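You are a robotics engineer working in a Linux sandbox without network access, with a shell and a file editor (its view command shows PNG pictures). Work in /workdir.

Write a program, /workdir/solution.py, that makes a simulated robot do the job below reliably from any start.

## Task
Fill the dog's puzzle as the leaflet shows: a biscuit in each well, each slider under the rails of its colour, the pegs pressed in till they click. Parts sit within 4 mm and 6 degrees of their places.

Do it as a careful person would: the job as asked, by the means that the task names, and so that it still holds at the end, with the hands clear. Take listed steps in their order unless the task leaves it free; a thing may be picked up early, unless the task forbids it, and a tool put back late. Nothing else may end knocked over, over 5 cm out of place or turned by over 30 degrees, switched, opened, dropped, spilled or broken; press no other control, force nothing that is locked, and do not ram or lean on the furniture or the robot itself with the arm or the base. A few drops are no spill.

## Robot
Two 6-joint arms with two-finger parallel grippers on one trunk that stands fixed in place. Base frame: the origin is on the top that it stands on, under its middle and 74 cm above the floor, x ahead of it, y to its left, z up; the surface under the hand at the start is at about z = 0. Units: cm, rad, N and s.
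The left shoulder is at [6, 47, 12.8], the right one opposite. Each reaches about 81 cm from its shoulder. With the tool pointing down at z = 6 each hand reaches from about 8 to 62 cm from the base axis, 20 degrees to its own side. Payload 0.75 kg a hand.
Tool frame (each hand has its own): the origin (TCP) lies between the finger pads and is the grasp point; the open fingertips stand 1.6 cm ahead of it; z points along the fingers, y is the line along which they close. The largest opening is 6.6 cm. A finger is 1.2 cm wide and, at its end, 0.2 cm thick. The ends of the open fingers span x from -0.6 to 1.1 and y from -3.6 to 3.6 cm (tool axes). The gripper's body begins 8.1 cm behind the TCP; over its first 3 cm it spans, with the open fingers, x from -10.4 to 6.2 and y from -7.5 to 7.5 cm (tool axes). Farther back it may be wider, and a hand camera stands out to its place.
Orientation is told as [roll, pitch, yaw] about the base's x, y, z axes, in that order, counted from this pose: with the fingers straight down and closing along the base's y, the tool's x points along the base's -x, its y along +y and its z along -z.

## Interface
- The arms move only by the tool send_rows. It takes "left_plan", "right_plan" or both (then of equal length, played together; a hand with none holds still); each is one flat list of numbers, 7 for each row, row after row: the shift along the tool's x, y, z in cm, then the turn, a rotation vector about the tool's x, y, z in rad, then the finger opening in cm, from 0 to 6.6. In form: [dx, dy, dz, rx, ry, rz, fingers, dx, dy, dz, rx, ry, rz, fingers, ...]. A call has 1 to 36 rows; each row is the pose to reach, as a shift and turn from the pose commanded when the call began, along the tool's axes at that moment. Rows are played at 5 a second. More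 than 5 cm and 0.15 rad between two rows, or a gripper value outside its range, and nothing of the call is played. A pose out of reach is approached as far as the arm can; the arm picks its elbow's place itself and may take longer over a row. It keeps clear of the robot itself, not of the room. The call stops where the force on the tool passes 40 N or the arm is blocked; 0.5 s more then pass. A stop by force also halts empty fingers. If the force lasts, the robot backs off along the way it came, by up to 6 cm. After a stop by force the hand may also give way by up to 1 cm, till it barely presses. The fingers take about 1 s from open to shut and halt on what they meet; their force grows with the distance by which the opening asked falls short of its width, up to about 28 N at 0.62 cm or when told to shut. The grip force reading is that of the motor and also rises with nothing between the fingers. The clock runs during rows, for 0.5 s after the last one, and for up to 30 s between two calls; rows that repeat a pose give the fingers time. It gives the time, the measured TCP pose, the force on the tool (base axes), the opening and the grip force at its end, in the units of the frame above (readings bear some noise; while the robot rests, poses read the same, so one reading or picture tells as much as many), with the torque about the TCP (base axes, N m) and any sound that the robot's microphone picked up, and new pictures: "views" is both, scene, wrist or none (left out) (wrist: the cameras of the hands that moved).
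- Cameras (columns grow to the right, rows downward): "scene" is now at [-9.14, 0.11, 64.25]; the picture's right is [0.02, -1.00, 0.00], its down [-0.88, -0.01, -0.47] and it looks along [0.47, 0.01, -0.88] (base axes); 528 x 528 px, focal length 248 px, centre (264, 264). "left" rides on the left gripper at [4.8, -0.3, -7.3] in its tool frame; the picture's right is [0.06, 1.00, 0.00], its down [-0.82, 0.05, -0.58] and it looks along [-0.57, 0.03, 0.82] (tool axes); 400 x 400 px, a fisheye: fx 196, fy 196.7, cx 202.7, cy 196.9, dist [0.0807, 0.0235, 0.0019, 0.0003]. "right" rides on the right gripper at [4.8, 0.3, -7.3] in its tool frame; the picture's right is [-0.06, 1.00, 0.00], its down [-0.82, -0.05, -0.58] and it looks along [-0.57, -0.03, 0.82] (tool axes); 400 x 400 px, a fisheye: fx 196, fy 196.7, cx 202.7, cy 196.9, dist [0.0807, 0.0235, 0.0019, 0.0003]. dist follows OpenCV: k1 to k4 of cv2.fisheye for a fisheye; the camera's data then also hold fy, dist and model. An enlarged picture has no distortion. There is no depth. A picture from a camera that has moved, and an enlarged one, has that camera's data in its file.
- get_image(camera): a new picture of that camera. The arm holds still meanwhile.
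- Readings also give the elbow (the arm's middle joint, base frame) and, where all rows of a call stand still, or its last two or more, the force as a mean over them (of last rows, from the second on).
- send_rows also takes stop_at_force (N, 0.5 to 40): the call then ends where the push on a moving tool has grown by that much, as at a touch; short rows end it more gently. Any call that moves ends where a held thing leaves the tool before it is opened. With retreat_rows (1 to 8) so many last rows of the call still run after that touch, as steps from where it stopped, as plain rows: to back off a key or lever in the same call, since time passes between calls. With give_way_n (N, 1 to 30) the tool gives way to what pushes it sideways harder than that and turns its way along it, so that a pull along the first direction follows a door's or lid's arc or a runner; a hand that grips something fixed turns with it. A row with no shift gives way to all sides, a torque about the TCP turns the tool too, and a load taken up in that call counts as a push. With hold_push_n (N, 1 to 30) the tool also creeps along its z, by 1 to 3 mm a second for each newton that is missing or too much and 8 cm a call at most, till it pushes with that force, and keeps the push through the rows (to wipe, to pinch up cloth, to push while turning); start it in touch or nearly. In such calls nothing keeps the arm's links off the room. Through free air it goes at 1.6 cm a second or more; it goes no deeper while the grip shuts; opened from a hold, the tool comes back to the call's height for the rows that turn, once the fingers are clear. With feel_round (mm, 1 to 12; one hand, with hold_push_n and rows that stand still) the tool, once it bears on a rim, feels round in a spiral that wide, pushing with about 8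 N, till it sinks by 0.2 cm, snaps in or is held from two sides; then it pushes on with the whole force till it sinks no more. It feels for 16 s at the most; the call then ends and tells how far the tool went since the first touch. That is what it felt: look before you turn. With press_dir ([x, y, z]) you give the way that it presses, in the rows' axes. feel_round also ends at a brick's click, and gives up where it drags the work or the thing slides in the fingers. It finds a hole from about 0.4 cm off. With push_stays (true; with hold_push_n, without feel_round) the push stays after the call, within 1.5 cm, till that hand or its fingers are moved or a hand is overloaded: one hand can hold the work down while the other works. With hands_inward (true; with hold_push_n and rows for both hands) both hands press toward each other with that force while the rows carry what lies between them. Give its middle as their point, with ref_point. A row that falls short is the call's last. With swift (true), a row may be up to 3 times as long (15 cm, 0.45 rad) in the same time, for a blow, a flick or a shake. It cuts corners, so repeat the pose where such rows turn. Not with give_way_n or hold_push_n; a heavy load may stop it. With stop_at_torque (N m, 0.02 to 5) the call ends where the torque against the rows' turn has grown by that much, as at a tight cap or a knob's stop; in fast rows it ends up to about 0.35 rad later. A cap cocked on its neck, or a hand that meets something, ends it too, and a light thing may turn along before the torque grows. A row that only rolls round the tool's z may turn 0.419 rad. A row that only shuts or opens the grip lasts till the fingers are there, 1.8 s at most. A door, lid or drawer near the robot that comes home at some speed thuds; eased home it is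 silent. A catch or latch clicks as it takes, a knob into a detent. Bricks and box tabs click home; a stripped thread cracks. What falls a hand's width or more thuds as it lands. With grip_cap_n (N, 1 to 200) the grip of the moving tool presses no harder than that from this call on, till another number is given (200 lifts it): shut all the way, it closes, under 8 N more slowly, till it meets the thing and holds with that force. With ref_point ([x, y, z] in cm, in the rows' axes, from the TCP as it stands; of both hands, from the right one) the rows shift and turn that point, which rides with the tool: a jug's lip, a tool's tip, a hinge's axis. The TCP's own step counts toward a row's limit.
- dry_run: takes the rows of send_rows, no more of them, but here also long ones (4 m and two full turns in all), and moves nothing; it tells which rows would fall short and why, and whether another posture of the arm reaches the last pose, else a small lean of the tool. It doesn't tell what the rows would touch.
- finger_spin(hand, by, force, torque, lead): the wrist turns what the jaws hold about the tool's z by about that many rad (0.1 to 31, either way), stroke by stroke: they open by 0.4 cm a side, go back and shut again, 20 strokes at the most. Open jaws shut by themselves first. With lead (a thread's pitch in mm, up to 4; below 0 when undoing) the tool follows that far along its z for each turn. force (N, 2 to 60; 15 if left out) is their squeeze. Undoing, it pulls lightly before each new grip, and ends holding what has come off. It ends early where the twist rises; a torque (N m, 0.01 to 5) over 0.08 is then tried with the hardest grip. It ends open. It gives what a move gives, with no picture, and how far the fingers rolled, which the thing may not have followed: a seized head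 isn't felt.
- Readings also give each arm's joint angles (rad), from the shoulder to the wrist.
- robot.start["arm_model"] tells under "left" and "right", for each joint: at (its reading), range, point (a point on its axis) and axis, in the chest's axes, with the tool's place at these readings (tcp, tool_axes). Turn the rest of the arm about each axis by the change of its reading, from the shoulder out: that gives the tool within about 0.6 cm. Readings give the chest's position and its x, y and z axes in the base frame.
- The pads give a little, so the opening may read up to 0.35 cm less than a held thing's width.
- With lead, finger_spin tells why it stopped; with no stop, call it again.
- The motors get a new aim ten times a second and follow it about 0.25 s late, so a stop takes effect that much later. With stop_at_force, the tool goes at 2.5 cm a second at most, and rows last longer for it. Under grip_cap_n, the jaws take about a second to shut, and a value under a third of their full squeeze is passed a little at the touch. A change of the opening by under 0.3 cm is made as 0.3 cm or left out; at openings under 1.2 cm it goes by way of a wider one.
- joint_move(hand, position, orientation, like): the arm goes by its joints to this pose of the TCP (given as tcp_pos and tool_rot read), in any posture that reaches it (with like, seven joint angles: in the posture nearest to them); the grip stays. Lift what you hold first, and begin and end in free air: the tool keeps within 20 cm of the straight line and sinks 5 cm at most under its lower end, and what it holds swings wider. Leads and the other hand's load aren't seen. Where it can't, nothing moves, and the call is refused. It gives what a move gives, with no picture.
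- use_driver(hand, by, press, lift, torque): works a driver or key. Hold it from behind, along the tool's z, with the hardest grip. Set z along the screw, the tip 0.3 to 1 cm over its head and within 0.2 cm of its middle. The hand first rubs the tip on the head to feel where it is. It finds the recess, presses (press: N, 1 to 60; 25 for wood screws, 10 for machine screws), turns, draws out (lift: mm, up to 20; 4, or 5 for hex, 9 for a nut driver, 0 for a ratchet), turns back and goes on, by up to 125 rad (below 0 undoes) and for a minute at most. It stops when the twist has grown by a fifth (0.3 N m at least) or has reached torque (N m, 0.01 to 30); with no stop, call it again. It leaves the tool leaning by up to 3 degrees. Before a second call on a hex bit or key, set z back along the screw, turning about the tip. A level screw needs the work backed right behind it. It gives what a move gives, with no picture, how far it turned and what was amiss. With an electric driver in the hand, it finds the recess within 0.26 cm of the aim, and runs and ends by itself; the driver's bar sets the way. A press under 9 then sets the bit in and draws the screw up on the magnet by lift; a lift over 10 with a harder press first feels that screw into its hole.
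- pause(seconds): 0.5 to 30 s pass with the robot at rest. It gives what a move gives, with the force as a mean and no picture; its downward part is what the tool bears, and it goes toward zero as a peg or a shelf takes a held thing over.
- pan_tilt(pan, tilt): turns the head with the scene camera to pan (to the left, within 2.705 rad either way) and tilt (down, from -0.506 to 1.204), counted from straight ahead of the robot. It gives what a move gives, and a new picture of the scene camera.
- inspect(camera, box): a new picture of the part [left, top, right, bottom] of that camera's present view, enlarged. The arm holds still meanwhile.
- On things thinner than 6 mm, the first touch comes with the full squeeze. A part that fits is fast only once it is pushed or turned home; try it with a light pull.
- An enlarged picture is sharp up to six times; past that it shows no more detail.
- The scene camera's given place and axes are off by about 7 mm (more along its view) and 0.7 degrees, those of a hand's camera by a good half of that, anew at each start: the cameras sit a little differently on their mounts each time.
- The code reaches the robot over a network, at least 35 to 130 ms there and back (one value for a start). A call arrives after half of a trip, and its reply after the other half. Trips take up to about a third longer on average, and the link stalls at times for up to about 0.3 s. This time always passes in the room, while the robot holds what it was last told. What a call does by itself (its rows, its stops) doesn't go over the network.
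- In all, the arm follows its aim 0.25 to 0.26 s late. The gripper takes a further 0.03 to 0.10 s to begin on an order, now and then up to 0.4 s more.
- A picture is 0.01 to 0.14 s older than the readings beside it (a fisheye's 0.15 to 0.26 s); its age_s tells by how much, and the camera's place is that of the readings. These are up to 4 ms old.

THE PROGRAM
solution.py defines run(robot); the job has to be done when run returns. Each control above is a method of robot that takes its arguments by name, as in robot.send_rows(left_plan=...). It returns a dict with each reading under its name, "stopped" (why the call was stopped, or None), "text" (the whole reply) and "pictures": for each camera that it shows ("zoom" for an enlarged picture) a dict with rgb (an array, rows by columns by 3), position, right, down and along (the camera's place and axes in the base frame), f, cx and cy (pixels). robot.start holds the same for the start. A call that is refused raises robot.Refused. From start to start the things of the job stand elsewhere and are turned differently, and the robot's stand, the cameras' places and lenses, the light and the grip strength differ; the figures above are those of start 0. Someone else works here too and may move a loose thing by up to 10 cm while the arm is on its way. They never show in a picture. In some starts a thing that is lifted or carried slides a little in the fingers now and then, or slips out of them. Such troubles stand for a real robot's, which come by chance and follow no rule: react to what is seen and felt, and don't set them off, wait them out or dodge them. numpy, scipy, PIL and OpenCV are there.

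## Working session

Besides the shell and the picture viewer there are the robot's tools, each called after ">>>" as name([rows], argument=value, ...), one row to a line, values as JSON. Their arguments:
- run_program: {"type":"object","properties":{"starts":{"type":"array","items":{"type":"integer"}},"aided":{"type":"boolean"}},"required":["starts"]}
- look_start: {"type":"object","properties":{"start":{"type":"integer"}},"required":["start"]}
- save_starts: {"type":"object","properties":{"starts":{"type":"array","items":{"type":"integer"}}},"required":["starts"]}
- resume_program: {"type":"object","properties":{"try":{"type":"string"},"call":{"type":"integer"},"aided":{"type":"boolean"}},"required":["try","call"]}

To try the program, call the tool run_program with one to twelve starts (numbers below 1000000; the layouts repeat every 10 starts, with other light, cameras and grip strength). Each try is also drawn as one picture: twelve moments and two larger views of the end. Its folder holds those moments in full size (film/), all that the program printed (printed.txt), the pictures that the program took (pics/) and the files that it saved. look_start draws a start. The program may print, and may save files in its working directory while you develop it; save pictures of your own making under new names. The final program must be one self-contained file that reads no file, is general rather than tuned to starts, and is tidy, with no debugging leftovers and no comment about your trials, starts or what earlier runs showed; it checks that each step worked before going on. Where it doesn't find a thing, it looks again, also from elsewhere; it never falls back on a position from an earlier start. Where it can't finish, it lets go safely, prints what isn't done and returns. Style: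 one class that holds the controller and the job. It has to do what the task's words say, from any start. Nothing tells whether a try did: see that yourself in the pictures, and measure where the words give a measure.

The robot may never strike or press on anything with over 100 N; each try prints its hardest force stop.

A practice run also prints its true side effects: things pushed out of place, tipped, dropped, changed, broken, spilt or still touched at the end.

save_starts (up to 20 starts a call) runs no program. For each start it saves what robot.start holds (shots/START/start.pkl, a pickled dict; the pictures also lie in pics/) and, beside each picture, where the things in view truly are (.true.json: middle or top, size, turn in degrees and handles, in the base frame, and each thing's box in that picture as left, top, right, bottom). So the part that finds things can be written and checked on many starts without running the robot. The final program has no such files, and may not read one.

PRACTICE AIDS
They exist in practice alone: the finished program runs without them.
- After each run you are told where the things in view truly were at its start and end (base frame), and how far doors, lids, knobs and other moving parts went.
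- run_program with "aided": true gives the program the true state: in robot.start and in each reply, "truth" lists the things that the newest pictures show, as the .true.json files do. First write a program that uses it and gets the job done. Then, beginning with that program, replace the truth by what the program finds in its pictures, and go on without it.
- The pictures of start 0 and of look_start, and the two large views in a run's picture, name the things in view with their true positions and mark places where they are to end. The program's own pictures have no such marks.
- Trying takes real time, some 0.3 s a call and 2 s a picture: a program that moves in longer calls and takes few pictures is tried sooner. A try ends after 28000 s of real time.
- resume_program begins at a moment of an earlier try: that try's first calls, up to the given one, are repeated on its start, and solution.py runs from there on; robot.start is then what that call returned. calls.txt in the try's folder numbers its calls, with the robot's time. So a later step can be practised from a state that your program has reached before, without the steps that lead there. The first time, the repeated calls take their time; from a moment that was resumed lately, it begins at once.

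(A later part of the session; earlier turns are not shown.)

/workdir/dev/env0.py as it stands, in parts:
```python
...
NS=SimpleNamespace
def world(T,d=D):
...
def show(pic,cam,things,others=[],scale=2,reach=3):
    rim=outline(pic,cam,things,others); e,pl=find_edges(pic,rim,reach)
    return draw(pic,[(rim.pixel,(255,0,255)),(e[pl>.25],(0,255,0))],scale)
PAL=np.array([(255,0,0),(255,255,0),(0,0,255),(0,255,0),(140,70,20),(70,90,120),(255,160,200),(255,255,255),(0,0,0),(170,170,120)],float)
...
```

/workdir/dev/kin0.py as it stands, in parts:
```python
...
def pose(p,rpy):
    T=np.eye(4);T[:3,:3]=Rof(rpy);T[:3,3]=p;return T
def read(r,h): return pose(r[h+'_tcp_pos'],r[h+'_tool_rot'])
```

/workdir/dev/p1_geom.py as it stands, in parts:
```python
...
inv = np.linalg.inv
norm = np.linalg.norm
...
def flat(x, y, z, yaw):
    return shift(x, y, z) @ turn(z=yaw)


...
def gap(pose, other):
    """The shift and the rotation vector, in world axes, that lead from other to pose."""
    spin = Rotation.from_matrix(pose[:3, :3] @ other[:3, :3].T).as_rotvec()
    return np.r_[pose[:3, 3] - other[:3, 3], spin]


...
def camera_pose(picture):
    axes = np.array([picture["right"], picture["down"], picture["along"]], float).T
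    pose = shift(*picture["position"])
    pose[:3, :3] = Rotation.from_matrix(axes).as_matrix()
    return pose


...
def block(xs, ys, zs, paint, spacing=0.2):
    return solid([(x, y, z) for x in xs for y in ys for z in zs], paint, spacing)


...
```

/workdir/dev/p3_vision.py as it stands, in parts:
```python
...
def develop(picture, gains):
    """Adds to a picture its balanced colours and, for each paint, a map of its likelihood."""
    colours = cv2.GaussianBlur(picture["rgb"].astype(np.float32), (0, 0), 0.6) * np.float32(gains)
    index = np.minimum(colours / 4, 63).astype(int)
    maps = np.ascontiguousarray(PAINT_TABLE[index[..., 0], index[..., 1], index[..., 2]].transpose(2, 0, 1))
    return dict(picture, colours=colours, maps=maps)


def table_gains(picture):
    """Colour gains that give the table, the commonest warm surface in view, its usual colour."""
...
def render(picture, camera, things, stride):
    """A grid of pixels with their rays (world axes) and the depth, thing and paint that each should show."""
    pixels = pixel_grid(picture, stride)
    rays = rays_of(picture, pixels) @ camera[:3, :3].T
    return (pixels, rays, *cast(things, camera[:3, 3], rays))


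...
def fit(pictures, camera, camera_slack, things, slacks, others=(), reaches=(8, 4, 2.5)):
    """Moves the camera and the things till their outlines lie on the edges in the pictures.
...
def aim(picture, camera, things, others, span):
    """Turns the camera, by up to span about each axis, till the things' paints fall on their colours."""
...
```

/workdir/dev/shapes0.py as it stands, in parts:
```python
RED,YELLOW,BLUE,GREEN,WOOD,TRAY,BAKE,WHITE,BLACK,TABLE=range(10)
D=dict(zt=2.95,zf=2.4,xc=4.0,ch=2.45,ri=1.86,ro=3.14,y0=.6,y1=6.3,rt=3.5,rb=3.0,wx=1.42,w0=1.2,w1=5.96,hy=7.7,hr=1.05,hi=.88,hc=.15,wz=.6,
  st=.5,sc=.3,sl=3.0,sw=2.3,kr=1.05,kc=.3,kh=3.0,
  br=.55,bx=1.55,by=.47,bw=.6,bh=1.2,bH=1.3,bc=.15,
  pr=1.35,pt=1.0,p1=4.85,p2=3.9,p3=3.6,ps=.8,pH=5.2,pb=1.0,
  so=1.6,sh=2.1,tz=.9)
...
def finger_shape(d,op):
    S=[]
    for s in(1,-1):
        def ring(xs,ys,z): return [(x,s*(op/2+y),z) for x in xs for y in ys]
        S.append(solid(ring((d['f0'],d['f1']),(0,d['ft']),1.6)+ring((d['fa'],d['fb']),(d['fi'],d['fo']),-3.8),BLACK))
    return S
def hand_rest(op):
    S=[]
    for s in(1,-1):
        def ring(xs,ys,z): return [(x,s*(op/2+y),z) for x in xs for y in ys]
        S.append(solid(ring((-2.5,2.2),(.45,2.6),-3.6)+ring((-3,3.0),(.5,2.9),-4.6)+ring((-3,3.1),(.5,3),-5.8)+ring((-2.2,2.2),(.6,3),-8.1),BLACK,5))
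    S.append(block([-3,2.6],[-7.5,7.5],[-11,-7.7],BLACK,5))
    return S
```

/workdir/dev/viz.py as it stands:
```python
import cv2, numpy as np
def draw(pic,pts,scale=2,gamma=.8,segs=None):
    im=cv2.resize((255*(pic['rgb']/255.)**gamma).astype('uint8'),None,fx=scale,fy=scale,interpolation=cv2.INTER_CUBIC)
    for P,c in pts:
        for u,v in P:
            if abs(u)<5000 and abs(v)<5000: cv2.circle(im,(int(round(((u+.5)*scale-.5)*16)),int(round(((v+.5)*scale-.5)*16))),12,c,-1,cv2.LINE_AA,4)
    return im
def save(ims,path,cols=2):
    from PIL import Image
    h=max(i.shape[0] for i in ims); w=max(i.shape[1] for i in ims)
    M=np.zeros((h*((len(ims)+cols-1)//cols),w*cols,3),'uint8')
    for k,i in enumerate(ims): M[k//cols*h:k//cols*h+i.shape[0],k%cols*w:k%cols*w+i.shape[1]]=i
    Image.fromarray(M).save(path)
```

>>> run_program(starts=[3,9,14,27], aided=true)

```text
start 3: the program ran to its end; ended at 56 s after 59 calls; force stops 0; side effects: none; picture: runs/007_start3/film.png
truly, at the start (base frame, cm): dog puzzle board middle [15.8, -1.0, 1.7], turned -88.0 degrees; bone biscuit middle [15.6, -20.2, 1.6], turned 5.0 degrees; red slider middle [15.0, 21.9, 2.4], turned -90.0 degrees; bone biscuit middle [15.6, -25.1, 1.6], turned -5.0 degrees; yellow slider middle [15.0, 31.5, 2.4], turned -90.0 degrees; bone biscuit middle [15.6, -30.0, 1.6], turned 5.0 degrees; blue slider middle [24.0, 21.9, 2.4], turned -90.0 degrees; bone biscuit middle [15.7, -34.9, 1.6], turned -5.0 degrees; green slider middle [24.0, 31.5, 2.4], turned -90.0 degrees; locking peg middle [23.4, -23.4, 3.5], turned -90.0 degrees; locking peg middle [23.4, -31.4, 3.5], turned -90.0 degrees; locking peg middle [29.9, -23.4, 3.5], turned -90.0 degrees; locking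 peg middle [29.9, -31.4, 3.5], turned -90.0 degrees; leaflet middle [45.2, -37.5, 13.3], turned -90.0 degrees; biscuit board middle [22.4, -27.4, 1.1], turned -90.0 degrees; slider board middle [19.5, 26.7, 0.5], turned -90.0 degrees
truly, at the end (base frame, cm): dog puzzle board middle [15.8, -1.0, 1.7], turned -88.0 degrees; bone biscuit middle [15.6, -20.2, 1.6], turned 5.0 degrees; red slider middle [15.0, 21.9, 2.4], turned -90.0 degrees; bone biscuit middle [15.6, -25.1, 1.6], turned -5.0 degrees; yellow slider middle [15.0, 31.5, 2.4], turned -90.0 degrees; bone biscuit middle [15.6, -30.0, 1.6], turned 5.0 degrees; blue slider middle [24.0, 21.9, 2.4], turned -90.0 degrees; bone biscuit middle [15.7, -34.9, 1.6], turned -5.0 degrees; green slider middle [24.0, 31.5, 2.4], turned -90.0 degrees; locking peg middle [23.4, -23.4, 3.5], turned -90.0 degrees; locking peg middle [23.4, -31.4, 3.5], turned -90.0 degrees; locking peg middle [29.9, -23.4, 3.5], turned -90.0 degrees; locking peg middle [29.9, -31.4, 3.5], turned -90.0 degrees; biscuit board middle [22.4, -27.4, 1.1], turned -90.0 degrees; leaflet middle [45.2, -37.5, 13.3], turned -90.0 degrees; slider board middle [19.5, 26.7, 0.5], turned -90.0 degrees

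start 9: the program ran to its end; ended at 54 s after 59 calls; force stops 0; side effects: none; picture: runs/007_start9/film.png
truly, at the start (base frame, cm): dog puzzle board middle [22.7, -5.4, 1.7], turned -94.0 degrees; bone biscuit middle [19.9, -24.9, 1.6], turned 5.0 degrees; red slider middle [20.0, 16.9, 2.4], turned -90.0 degrees; bone biscuit middle [19.9, -29.8, 1.6], turned -5.0 degrees; yellow slider middle [20.0, 26.5, 2.4], turned -90.0 degrees; bone biscuit middle [19.9, -34.7, 1.6], turned 5.0 degrees; blue slider middle [29.0, 16.9, 2.4], turned -90.0 degrees; bone biscuit middle [19.9, -39.6, 1.6], turned -5.0 degrees; green slider middle [29.0, 26.5, 2.4], turned -90.0 degrees; locking peg middle [27.7, -28.2, 3.5], turned -90.0 degrees; locking peg middle [27.7, -36.2, 3.5], turned -90.0 degrees; locking peg middle [34.2, -28.2, 3.5], turned -90.0 degrees; locking peg middle [34.2, -36.2, 3.5], turned -90.0 degrees; leaflet middle [53.4, -42.6, 13.3], turned -93.0 degrees; slider board middle [24.5, 21.7, 0.5], turned -90.0 degrees; biscuit board middle [26.7, -32.2, 1.1], turned -90.0 degrees
truly, at the end (base frame, cm): dog puzzle board middle [22.7, -5.4, 1.7], turned -94.0 degrees; bone biscuit middle [19.9, -24.9, 1.6], turned 5.0 degrees; red slider middle [20.0, 16.9, 2.4], turned -90.0 degrees; bone biscuit middle [19.9, -29.8, 1.6], turned -5.0 degrees; yellow slider middle [20.0, 26.5, 2.4], turned -90.0 degrees; bone biscuit middle [19.9, -34.7, 1.6], turned 5.0 degrees; blue slider middle [29.0, 16.9, 2.4], turned -90.0 degrees; bone biscuit middle [19.9, -39.6, 1.6], turned -5.0 degrees; green slider middle [29.0, 26.5, 2.4], turned -90.0 degrees; locking peg middle [27.7, -28.2, 3.5], turned -90.0 degrees; locking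 peg middle [27.7, -36.2, 3.5], turned -90.0 degrees; locking peg middle [34.2, -28.2, 3.5], turned -90.0 degrees; locking peg middle [34.2, -36.2, 3.5], turned -90.0 degrees; biscuit board middle [26.7, -32.2, 1.1], turned -90.0 degrees; leaflet middle [53.4, -42.6, 13.3], turned -93.0 degrees; slider board middle [24.5, 21.7, 0.5], turned -90.0 degrees

start 14: the program ran to its end; ended at 59 s after 59 calls; force stops 0; side effects: none; picture: runs/007_start14/film.png
truly, at the start (base frame, cm): dog puzzle board middle [25.3, -0.1, 1.7], turned -95.0 degrees; bone biscuit middle [21.3, -20.1, 1.6], turned -1.0 degrees; red slider middle [20.0, 21.9, 2.4], turned -90.0 degrees; bone biscuit middle [20.7, -25.0, 1.6], turned -11.0 degrees; yellow slider middle [20.0, 31.5, 2.4], turned -90.0 degrees; bone biscuit middle [20.2, -29.9, 1.6], turned -1.0 degrees; blue slider middle [29.0, 21.9, 2.4], turned -90.0 degrees; bone biscuit middle [19.7, -34.7, 1.6], turned -11.0 degrees; green slider middle [29.0, 31.5, 2.4], turned -90.0 degrees; locking peg middle [28.7, -24.2, 3.5], turned -96.0 degrees; locking peg middle [27.8, -32.2, 3.5], turned -96.0 degrees; locking peg middle [35.1, -24.9, 3.5], turned -96.0 degrees; locking peg middle [34.3, -32.9, 3.5], turned -96.0 degrees; biscuit board middle [27.2, -28.1, 1.1], turned -96.0 degrees; leaflet middle [52.9, -39.1, 13.3], turned -97.0 degrees; slider board middle [24.5, 26.7, 0.5], turned -90.0 degrees
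truly, at the end (base frame, cm): dog puzzle board middle [25.3, -0.1, 1.7], turned -95.0 degrees; bone biscuit middle [21.3, -20.1, 1.6], turned -1.0 degrees; red slider middle [20.0, 21.9, 2.4], turned -90.0 degrees; bone biscuit middle [20.7, -25.0, 1.6], turned -11.0 degrees; yellow slider middle [20.0, 31.5, 2.4], turned -90.0 degrees; bone biscuit middle [20.2, -29.9, 1.6], turned -1.0 degrees; blue slider middle [29.0, 21.9, 2.4], turned -90.0 degrees; bone biscuit middle [19.7, -34.7, 1.6], turned -11.0 degrees; green slider middle [29.0, 31.5, 2.4], turned -90.0 degrees; locking peg middle [28.7, -24.2, 3.5], turned -96.0 degrees; locking peg middle [27.8, -32.2, 3.5], turned -96.0 degrees; locking peg middle [35.1, -24.9, 3.5], turned -96.0 degrees; locking peg middle [34.3, -32.9, 3.5], turned -96.0 degrees; biscuit board middle [27.2, -28.1, 1.1], turned -96.0 degrees; leaflet middle [52.9, -39.1, 13.3], turned -97.0 degrees; slider board middle [24.5, 26.7, 0.5], turned -90.0 degrees

start 27: the program ran to its end; ended at 57 s after 59 calls; force stops 0; side effects: none; picture: runs/007_start27/film.png
truly, at the start (base frame, cm): dog puzzle board middle [25.2, 1.7, 1.7], turned -90.0 degrees; bone biscuit middle [20.7, -18.9, 1.6], turned 0.0 degrees; red slider middle [20.0, 21.9, 2.4], turned -90.0 degrees; bone biscuit middle [20.3, -23.7, 1.6], turned -10.0 degrees; yellow slider middle [20.0, 31.5, 2.4], turned -90.0 degrees; bone biscuit middle [19.8, -28.6, 1.6], turned 0.0 degrees; blue slider middle [29.0, 21.9, 2.4], turned -90.0 degrees; bone biscuit middle [19.4, -33.5, 1.6], turned -10.0 degrees; green slider middle [29.0, 31.5, 2.4], turned -90.0 degrees; locking peg middle [28.2, -22.8, 3.5], turned -95.0 degrees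; locking peg middle [27.4, -30.8, 3.5], turned -95.0 degrees; locking peg middle [34.6, -23.4, 3.5], turned -95.0 degrees; locking peg middle [33.9, -31.4, 3.5], turned -95.0 degrees; leaflet middle [51.4, -39.6, 13.3], turned -93.0 degrees; biscuit board middle [26.8, -26.7, 1.1], turned -95.0 degrees; slider board middle [24.5, 26.7, 0.5], turned -90.0 degrees
truly, at the end (base frame, cm): dog puzzle board middle [25.2, 1.7, 1.7], turned -90.0 degrees; bone biscuit middle [20.7, -18.9, 1.6], turned 0.0 degrees; red slider middle [22.6, 20.4, 2.4], turned -88.0 degrees; bone biscuit middle [20.3, -23.7, 1.6], turned -10.0 degrees; yellow slider middle [20.0, 31.5, 2.4], turned -90.0 degrees; bone biscuit middle [19.8, -28.6, 1.6], turned 0.0 degrees; blue slider middle [29.0, 21.9, 2.4], turned -90.0 degrees; bone biscuit middle [19.4, -33.5, 1.6], turned -10.0 degrees; green slider middle [29.0, 31.5, 2.4], turned -90.0 degrees; locking peg middle [28.2, -22.8, 3.5], turned -95.0 degrees; locking peg middle [27.4, -30.8, 3.5], turned -95.0 degrees; locking peg middle [34.6, -23.4, 3.5], turned -95.0 degrees; locking peg middle [33.9, -31.4, 3.5], turned -95.0 degrees; biscuit board middle [26.8, -26.7, 1.1], turned -95.0 degrees; leaflet middle [51.4, -39.6, 13.3], turned -93.0 degrees; slider board middle [24.5, 26.7, 0.5], turned -90.0 degrees
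```

```bash
cd /workdir; cat > dev/prep.py <<'EOF'
exec(open('dev/env0.py').read())
import os
if os.path.exists('dev/D.pkl'): D.update(pickle.load(open('dev/D.pkl','rb')))
if os.path.exists('dev/paints.py'): exec(open('dev/paints.py').read())
OUT={}
for run in ['007_start3','007_start9','007_start14','007_start27']:
    L=pickle.load(open(f'runs/{run}/log.pkl','rb'))
    W=world(L[0][1]['truth']); V=[]
    S=[list(r['pictures'].values())[0] for t,r in L if t=='scene']
    G={'scene':table_gains(S[0])}; P=[develop(p,G['scene']) for p in S]; cam=camera_pose(S[0])
    c=aim(P[0],cam,W,[],.04)
    f=fit(P[:1],c,[1,1,1,.02,.02,.02],W,[[0]*6]*len(W),[],(4,2.5))
    f=fit(P[1:],f.camera,[1,1,1,.02,.02,.02],W,[[.04,.04,0,0,0,.006]]*len(W),[],(8,4,2.5))
    g=gap(f.camera,cam); print(run,'scene',g[:3],np.degrees(g[3:]),f.share.round(2))
    for w,q in zip(W,f.poses): w.pose=q
    V+=[dict(pic=p,cam=f.camera,h='scene',grp='scene',W=[w.pose for w in W]) for p in S[1:]]
    mount={}
    items=[]
    for t,r in L:
        if t=='go': last=r
        elif t in('pic','zoom'): items.append((last,list(r['pictures'].values())[0],t,r))
    for h in('right','left'):
        its=[i for i in items if i[0]['cmd'][0]==h]
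        G[h]=table_gains(its[0][1])
        # mount from the first four pictures
        rel=None
        for last,p,t,r in its[:4]:
            p=develop(p,G[h]); cam=camera_pose(p); tool=kin0.read(last,h); op=last[h+'_opening']
            if rel is None: rel=nom=inv(cam)@tool
            fg=NS(shape=finger_shape(D,op),pose=rel); rest=NS(shape=hand_rest(op),pose=rel)
            f=fit([p],np.eye(4),[0]*6,[fg],[[.4,.4,.4,.007,.007,.007]],[rest],(20,12,6,3) if t=='pic' else (8,4,2.5))
            rel=f.poses[0]; g=gap(rel,nom); print('  mount',h,t,op,g[:3],np.degrees(g[3:]),f.share)
        mount[h]=rel
        for k,(last,p0,t,r) in enumerate(its):
            p=develop(p0,G[h]); cam=camera_pose(p); tool=kin0.read(last,h); op=last[h+'_opening']
            hand=[NS(shape=finger_shape(D,op-.15)+hand_rest(op-.15),pose=cam@rel)]
            Wn=[NS(shape=w.shape,pose=w.pose,name=w.name) for w in W]
            for tt in r['truth']:
                if tt['name']=='red slider':
                    for w in Wn:
                        if w.name=='red slider' and norm(w.pose[:2,3]-tt['centre'][:2])>.5: w.pose=flat(*tt['centre'][:2],.9,np.radians(tt['yaw'])); print('  moved at',last['t'],last['left_tcp_pos'])
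            if t=='pic':
                c=aim(p,cam,Wn,hand,.15); hand[0].pose=c@rel
                f=fit([p],c,[1,1,1,.05,.05,.05],Wn,[[.02,.02,0,0,0,.003]]*len(W),hand,(10,6,4,2.5)); c=f.camera; grp=(h,k)
            V.append(dict(pic=p0,cam=c,h=h,grp=grp,W=[w.pose for w in Wn],op=op,read=last,rel=rel,nomcam=cam,t=t,spread=f.spread[0],share=f.matched.sum()/f.expected.sum()))
    OUT[run]=dict(V=V,names=[w.name for w in W],truth=L[0][1]['truth'],G=G,mount=mount,start={k:v for k,v in L[0][1].items() if k!='pictures'})
pickle.dump(OUT,open('dev/views.pkl','wb'))
EOF
python3 dev/prep.py
cat > /tmp/a.py <<'EOF'
exec(open('dev/env0.py').read())
O=pickle.load(open('dev/views.pkl','rb'))
ims=[]
for run,o in O.items():
    W=world(o['truth'])
    print([round(v['share'],2) for v in o['V'] if v.get('t')=='pic'])
    V=[v for v in o['V'] if v.get('t')=='pic']
    for i in (2,5,8,16):
        v=V[i]
        for w,q in zip(W,v['W']): w.pose=q
        p=develop(v['pic'],o['G'][v['h']])
        ims.append(show(p,v['cam'],W+[NS(shape=finger_shape(D,v['op']),pose=v['cam']@v['rel'])],[NS(shape=hand_rest(v['op']),pose=v['cam']@v['rel'])],1))
save(ims,'pics/a.png',4)
EOF
python3 /tmp/a.py
```

```text
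007_start3 scene [ 0.442 -0.052 -1.527] [ 0.403 -0.648 -0.61 ] [0.78 0.63 0.86 0.51 0.99 0.42 0.91 0.51 0.97 0.54 0.6  0.52 0.63 0.51 0.86]
  mount right pic 6.6 [ 0.235  0.197 -0.341] [-0.024  0.045 -0.063] [0.244]
  mount right zoom 6.6 [ 0.255  0.284 -0.314] [-0.146  0.172  0.215] [0.253]
  mount right pic 2.48 [ 0.357  0.473 -1.538] [-0.074  0.271  0.471] [0.27]
  mount right zoom 2.48 [ 0.358  0.437 -1.618] [-0.179  0.104  0.188] [0.177]
  mount left pic 6.6 [-0.023  0.785 -1.087] [-0.025  0.011 -0.051] [0.25]
  mount left zoom 6.6 [-0.011  0.715 -0.931] [-0.065 -0.014 -0.166] [0.202]
  mount left pic 2.47 [-0.141  0.996 -2.219] [-0.075 -0.091 -0.317] [0.306]
  mount left zoom 2.47 [-0.139  0.977 -2.272] [ 0.002  0.043 -0.067] [0.274]
007_start9 scene [-1.25  -0.22   0.709] [ 0.727 -1.21   0.186] [0.71 0.61 0.92 0.62 0.96 0.59 0.92 0.65 0.92 0.58 0.6  0.55 0.61 0.81 0.64]
  mount right pic 6.61 [-0.19   0.018 -0.359] [-0.109 -0.027 -0.276] [0.55]
  mount right zoom 6.61 [-0.165  0.06  -0.296] [-0.273 -0.132 -0.416] [0.441]
  mount right pic 2.49 [-0.062  0.34  -1.634] [-0.243 -0.054 -0.192] [0.286]
  mount right zoom 2.49 [-0.047  0.373 -1.66 ] [-0.311 -0.121 -0.302] [0.239]
  mount left pic 6.61 [ 0.104  0.388 -0.224] [-0.063  0.05   0.074] [0.417]
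  mount left zoom 6.61 [0.113 0.296 0.079] [-0.092  0.018  0.053] [0.328]
  mount left pic 2.55 [ 0.002  0.58  -1.158] [-0.097 -0.09  -0.302] [0.319]
  mount left zoom 2.55 [-0.011  0.632 -1.308] [-0.189 -0.105 -0.344] [0.231]
007_start14 scene [-1.078 -0.18   0.525] [ 0.466 -0.785  0.107] [0.57 0.59 0.86 0.6  0.98 0.55 0.9  0.6  0.91 0.45 0.56 0.53 0.53 0.29 0.57]
  mount right pic 6.6 [-0.434  0.668 -0.533] [-0.023 -0.009 -0.04 ] [0.121]
  mount right zoom 6.6 [-0.415  0.743 -0.584] [-0.031 -0.013  0.015] [0.113]
  mount right pic 2.48 [ 0.016  1.147 -2.766] [-0.006 -0.026  0.025] [0.26]
  mount right zoom 2.48 [ 0.066  1.208 -2.673] [-0.071 -0.154 -0.206] [0.254]
  mount left pic 6.6 [0.273 0.331 0.137] [-0.013  0.013 -0.023] [0.045]
  mount left zoom 6.6 [0.308 0.177 0.176] [-0.001  0.004  0.025] [0.049]
  mount left pic 2.47 [ 0.559 -0.54  -0.995] [-0.018  0.079  0.078] [0.333]
  mount left zoom 2.47 [ 0.57  -0.572 -1.02 ] [-0.124  0.157  0.204] [0.304]
007_start27 scene [-0.661  0.474 -0.119] [ 0.007 -0.299 -0.11 ] [0.7  0.42 0.75 0.35 0.96 0.26 0.74 0.3  0.87 0.5  0.51 0.5  0.58 0.54 0.57]
  mount right pic 6.6 [ 0.627  0.336 -0.84 ] [ 0.     0.05  -0.002] [0.195]
  mount right zoom 6.6 [ 0.641  0.358 -0.817] [-0.021  0.07   0.031] [0.112]
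  mount right pic 2.52 [ 0.604  0.398 -2.514] [-0.021 -0.007 -0.188] [0.286]
  mount right zoom 2.52 [ 0.592  0.357 -2.548] [-0.093 -0.068 -0.293] [0.223]
  mount left pic 6.6 [-0.502 -0.468 -0.06 ] [ 0.012 -0.021  0.052] [0.073]
  mount left zoom 6.6 [-0.554 -0.499 -0.05 ] [-0.006 -0.046  0.01 ] [0.06]
  mount left pic 2.54 [-0.476 -0.488 -0.059] [-0.025 -0.104 -0.088] [0.334]
  mount left zoom 2.54 [-0.479 -0.484 -0.058] [ 0.053 -0.301 -0.464] [0.278]
  moved at 44.9 [20.2, 21.78, 9.06]
  moved at 44.9 [20.2, 21.78, 9.06]
  moved at 47.0 [29.23, 31.33, 8.99]
  moved at 47.0 [29.23, 31.33, 8.99]
  moved at 51.3 [28.97, 11.8, 8.91]
  moved at 53.0 [21.33, 11.77, 8.19]
  moved at 55.4 [21.21, -8.14, 9.5]
  moved at 57.1 [29.09, -8.23, 9.54]
[np.float64(0.76), np.float64(0.75), np.float64(0.53), np.float64(0.69), np.float64(0.62), np.float64(0.75), np.float64(0.71), np.float64(0.77), np.float64(0.74), np.float64(0.83), np.float64(0.85), np.float64(0.82), np.float64(0.68), np.float64(0.53), np.float64(0.33), np.float64(0.41), np.float64(0.53), np.float64(0.39)]
[np.float64(0.66), np.float64(0.74), np.float64(0.64), np.float64(0.68), np.float64(0.66), np.float64(0.72), np.float64(0.84), np.float64(0.72), np.float64(0.69), np.float64(0.76), np.float64(0.83), np.float64(0.83), np.float64(0.69), np.float64(0.66), np.float64(0.48), np.float64(0.45), np.float64(0.65), np.float64(0.51)]
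[np.float64(0.54), np.float64(0.61), np.float64(0.45), np.float64(0.54), np.float64(0.55), np.float64(0.68), np.float64(0.59), np.float64(0.64), np.float64(0.49), np.float64(0.71), np.float64(0.81), np.float64(0.8), np.float64(0.62), np.float64(0.6), np.float64(0.49), np.float64(0.49), np.float64(0.57), np.float64(0.58)]
[np.float64(0.76), np.float64(0.8), np.float64(0.57), np.float64(0.63), np.float64(0.59), np.float64(0.71), np.float64(0.79), np.float64(0.76), np.float64(0.71), np.float64(0.76), np.float64(0.8), np.float64(0.82), np.float64(0.61), np.float64(0.55), np.float64(0.27), np.float64(0.08), np.float64(0.12), np.float64(0.24)]
```

View /workdir/pics/a.png

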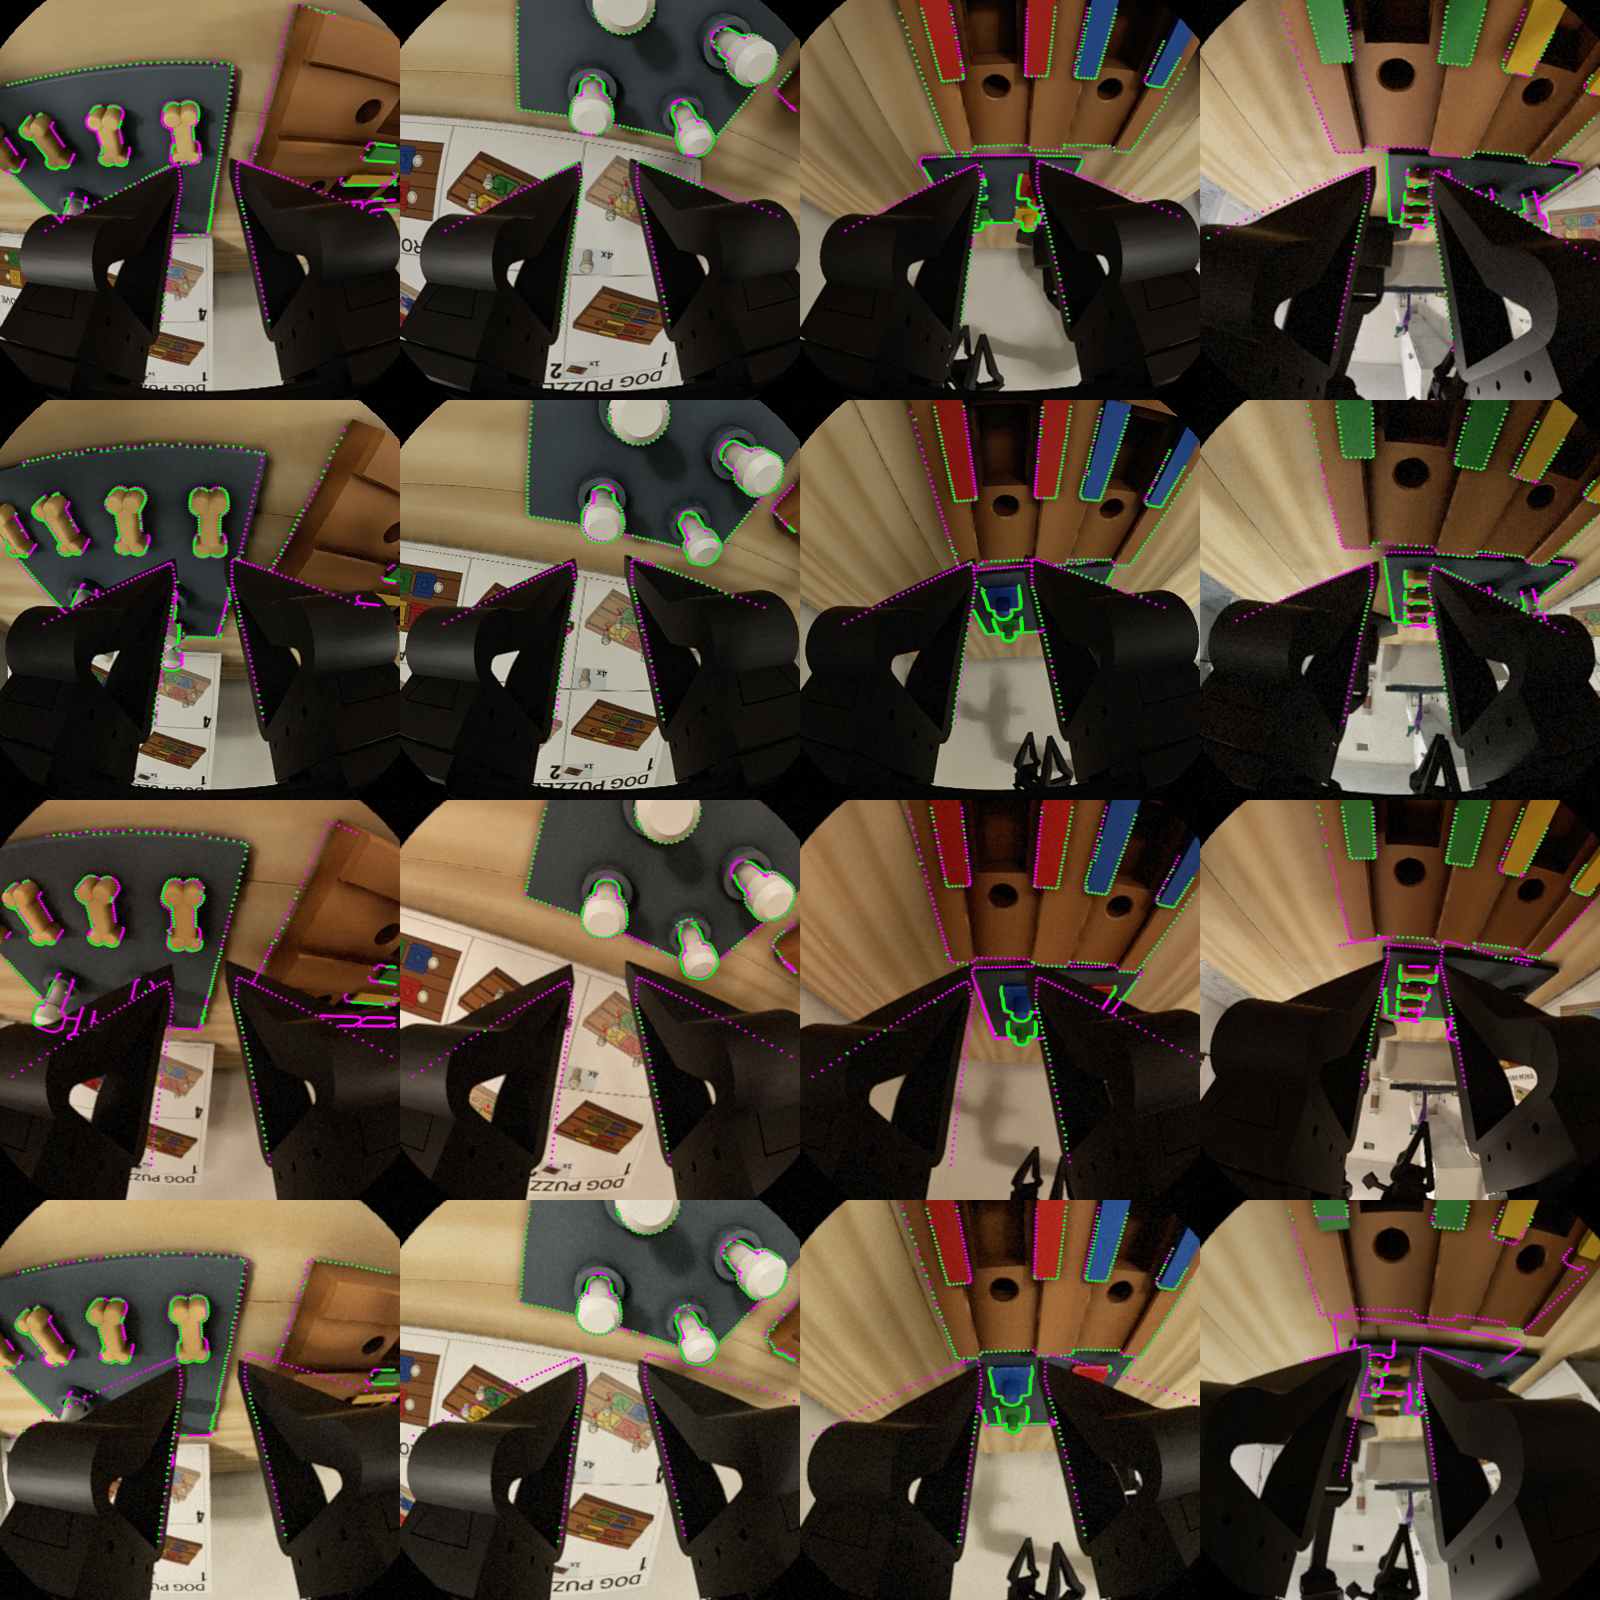

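```bash
cd /workdir; cat > /tmp/a.py <<'EOF'
exec(open('dev/env0.py').read())
O=pickle.load(open('dev/views.pkl','rb'))
S={k:[] for k in range(10)}
for run,o in O.items():
    W=world(o['truth']); print(run,o['G'])
    for h in('left','right'):
        v=[v for v in o['V'] if v['h']==h][0]; print('  ',h,(inv(kin0.read(v['read'],h))@v['nomcam'])[:3].T.round(2).tolist(),v['pic']['f'],v['pic']['cx'],v['pic']['cy'])
    for v in o['V']:
        if v.get('share',1)<.5 or v.get('t')=='zoom': continue
        for w,q in zip(W,v['W']): w.pose=q
        p=develop(v['pic'],o['G'][v['h']])
        th=W+[NS(shape=[block([5,35],[-36,36],[-1,0],TABLE,10)],pose=np.eye(4))]
        if 'op' in v: th=th+[NS(shape=finger_shape(D,v['op'])+hand_rest(v['op']),pose=v['cam']@v['rel'])]
        px,_,_,_,paint=render(p,v['cam'],th,2)
        lab=np.full(np.array(p['rgb'].shape[:2])//2,-1); lab[px[:,1]//2,px[:,0]//2]=paint
        for k in range(10):
            n=15 if k in(BLACK,TABLE) else 3
            m=cv2.erode((lab==k).astype('uint8'),np.ones((n,n)))>0
            if 'op' in v and k!=BLACK: m&=cv2.dilate((lab==BLACK).astype('uint8'),np.ones((21,21)))==0
            c=p['colours'][::2,::2][m]
            if len(c): S[k].append(c[np.random.permutation(len(c))[:1500]])
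S={k:np.concatenate(v) for k,v in S.items()}; pickle.dump(S,open('dev/colours.pkl','wb'))
im=np.zeros((800,1600,3),np.float32)
for k,c in S.items():
    c=c[np.random.permutation(len(c))[:30000]]; L=np.log(c+10); rg=L[:,0]-L[:,1]; bg=L[:,2]-L[:,1]; l=L.mean(1)
    col=PAL[k] if k!=BLACK else np.array([160,0,200])
    for ox,x,y in((0,(rg+1.2)/3.2*800,(1-bg)/2.8*800),(800,(l-2.3)/3.3*800,(2.2-(rg-bg))/2.8*800)):
        H=np.zeros((800,1600),np.float32); np.add.at(H,(y.astype(int).clip(0,799),ox+x.astype(int).clip(0,799)),30000/len(c))
        im+=np.minimum(cv2.GaussianBlur(H,(0,0),1.2)*1.2,1)[...,None]**.7*col
save([im.clip(0,255).astype('uint8')],'pics/a.png',1)
for k,c in S.items():
    l=np.log(c+10).mean(1); qs=np.percentile(l,[0.5,4,15,40,70,92,99.5])
    print(k,len(c),[np.median(c[(l>=a)&(l<b)],axis=0).round().astype(int).tolist() for a,b in zip(qs,qs[1:])])
EOF
python3 /tmp/a.py
```

```text
007_start3 {'scene': array([1.065, 1.   , 0.962]), 'right': array([1.31 , 1.3  , 1.339]), 'left': array([1.021, 1.045, 1.056])}
   left [[0.06, 1.0, 0.0], [-0.82, 0.05, -0.58], [-0.57, 0.03, 0.82], [4.67, -0.3, -7.32]] 196.0 202.7 196.9
   right [[-0.06, 1.0, 0.0], [-0.82, -0.05, -0.57], [-0.57, -0.04, 0.82], [4.89, 0.4, -7.39]] 196.0 202.7 196.9
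007_start9 {'scene': array([1.184, 1.17 , 1.21 ]), 'right': array([1.345, 1.33 , 1.415]), 'left': array([1.244, 1.232, 1.316])}
   left [[0.06, 1.0, -0.0], [-0.82, 0.05, -0.57], [-0.57, 0.04, 0.82], [4.71, -0.24, -7.31]] 196.0 202.7 196.9
   right [[-0.06, 1.0, 0.0], [-0.82, -0.05, -0.58], [-0.57, -0.03, 0.82], [4.9, 0.21, -7.39]] 196.0 202.7 196.9
007_start14 {'scene': array([1.113, 1.194, 1.21 ]), 'right': array([1.175, 1.3  , 1.389]), 'left': array([1.175, 1.315, 1.5  ])}
   left [[0.06, 1.0, 0.0], [-0.82, 0.05, -0.58], [-0.57, 0.03, 0.82], [4.68, -0.26, -7.32]] 196.0 202.7 196.9
   right [[-0.06, 1.0, 0.0], [-0.82, -0.05, -0.57], [-0.57, -0.03, 0.82], [4.93, 0.31, -7.4]] 196.0 202.7 196.9
007_start27 {'scene': array([0.925, 0.893, 0.893]), 'right': array([0.943, 0.936, 0.974]), 'left': array([0.993, 1.   , 1.071])}
   left [[0.06, 1.0, 0.0], [-0.82, 0.05, -0.57], [-0.57, 0.03, 0.82], [4.68, -0.35, -7.34]] 196.0 202.7 196.9
   right [[-0.06, 1.0, -0.0], [-0.82, -0.05, -0.57], [-0.57, -0.03, 0.82], [4.86, 0.46, -7.39]] 196.0 202.7 196.9
0 19378 [[56, 3, 2], [79, 6, 4], [117, 13, 8], [138, 19, 13], [157, 25, 18], [157, 38, 32]]
1 25094 [[66, 39, 2], [106, 71, 6], [149, 106, 13], [169, 123, 18], [181, 137, 25], [207, 164, 36]]
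2 21160 [[2, 7, 29], [6, 18, 52], [13, 35, 85], [20, 47, 104], [27, 56, 118], [36, 65, 139]]
3 30706 [[5, 26, 4], [12, 47, 10], [22, 74, 20], [31, 88, 28], [40, 105, 38], [53, 115, 51]]
4 80955 [[3, 1, 1], [13, 4, 2], [55, 25, 8], [94, 51, 20], [118, 69, 32], [139, 88, 51]]
5 71955 [[9, 9, 7], [20, 22, 21], [33, 37, 37], [41, 46, 47], [49, 54, 56], [61, 67, 70]]
6 14760 [[49, 29, 7], [77, 49, 16], [135, 95, 45], [184, 139, 72], [213, 165, 89], [237, 189, 107]]
7 15863 [[38, 36, 29], [86, 77, 63], [146, 133, 112], [204, 193, 174], [228, 220, 203], [248, 242, 229]]
8 88500 [[2, 1, 1], [4, 3, 2], [7, 5, 4], [11, 9, 7], [21, 18, 14], [137, 116, 88]]
9 55503 [[99, 73, 40], [126, 96, 56], [145, 112, 68], [158, 126, 81], [177, 144, 96], [210, 172, 120]]
```

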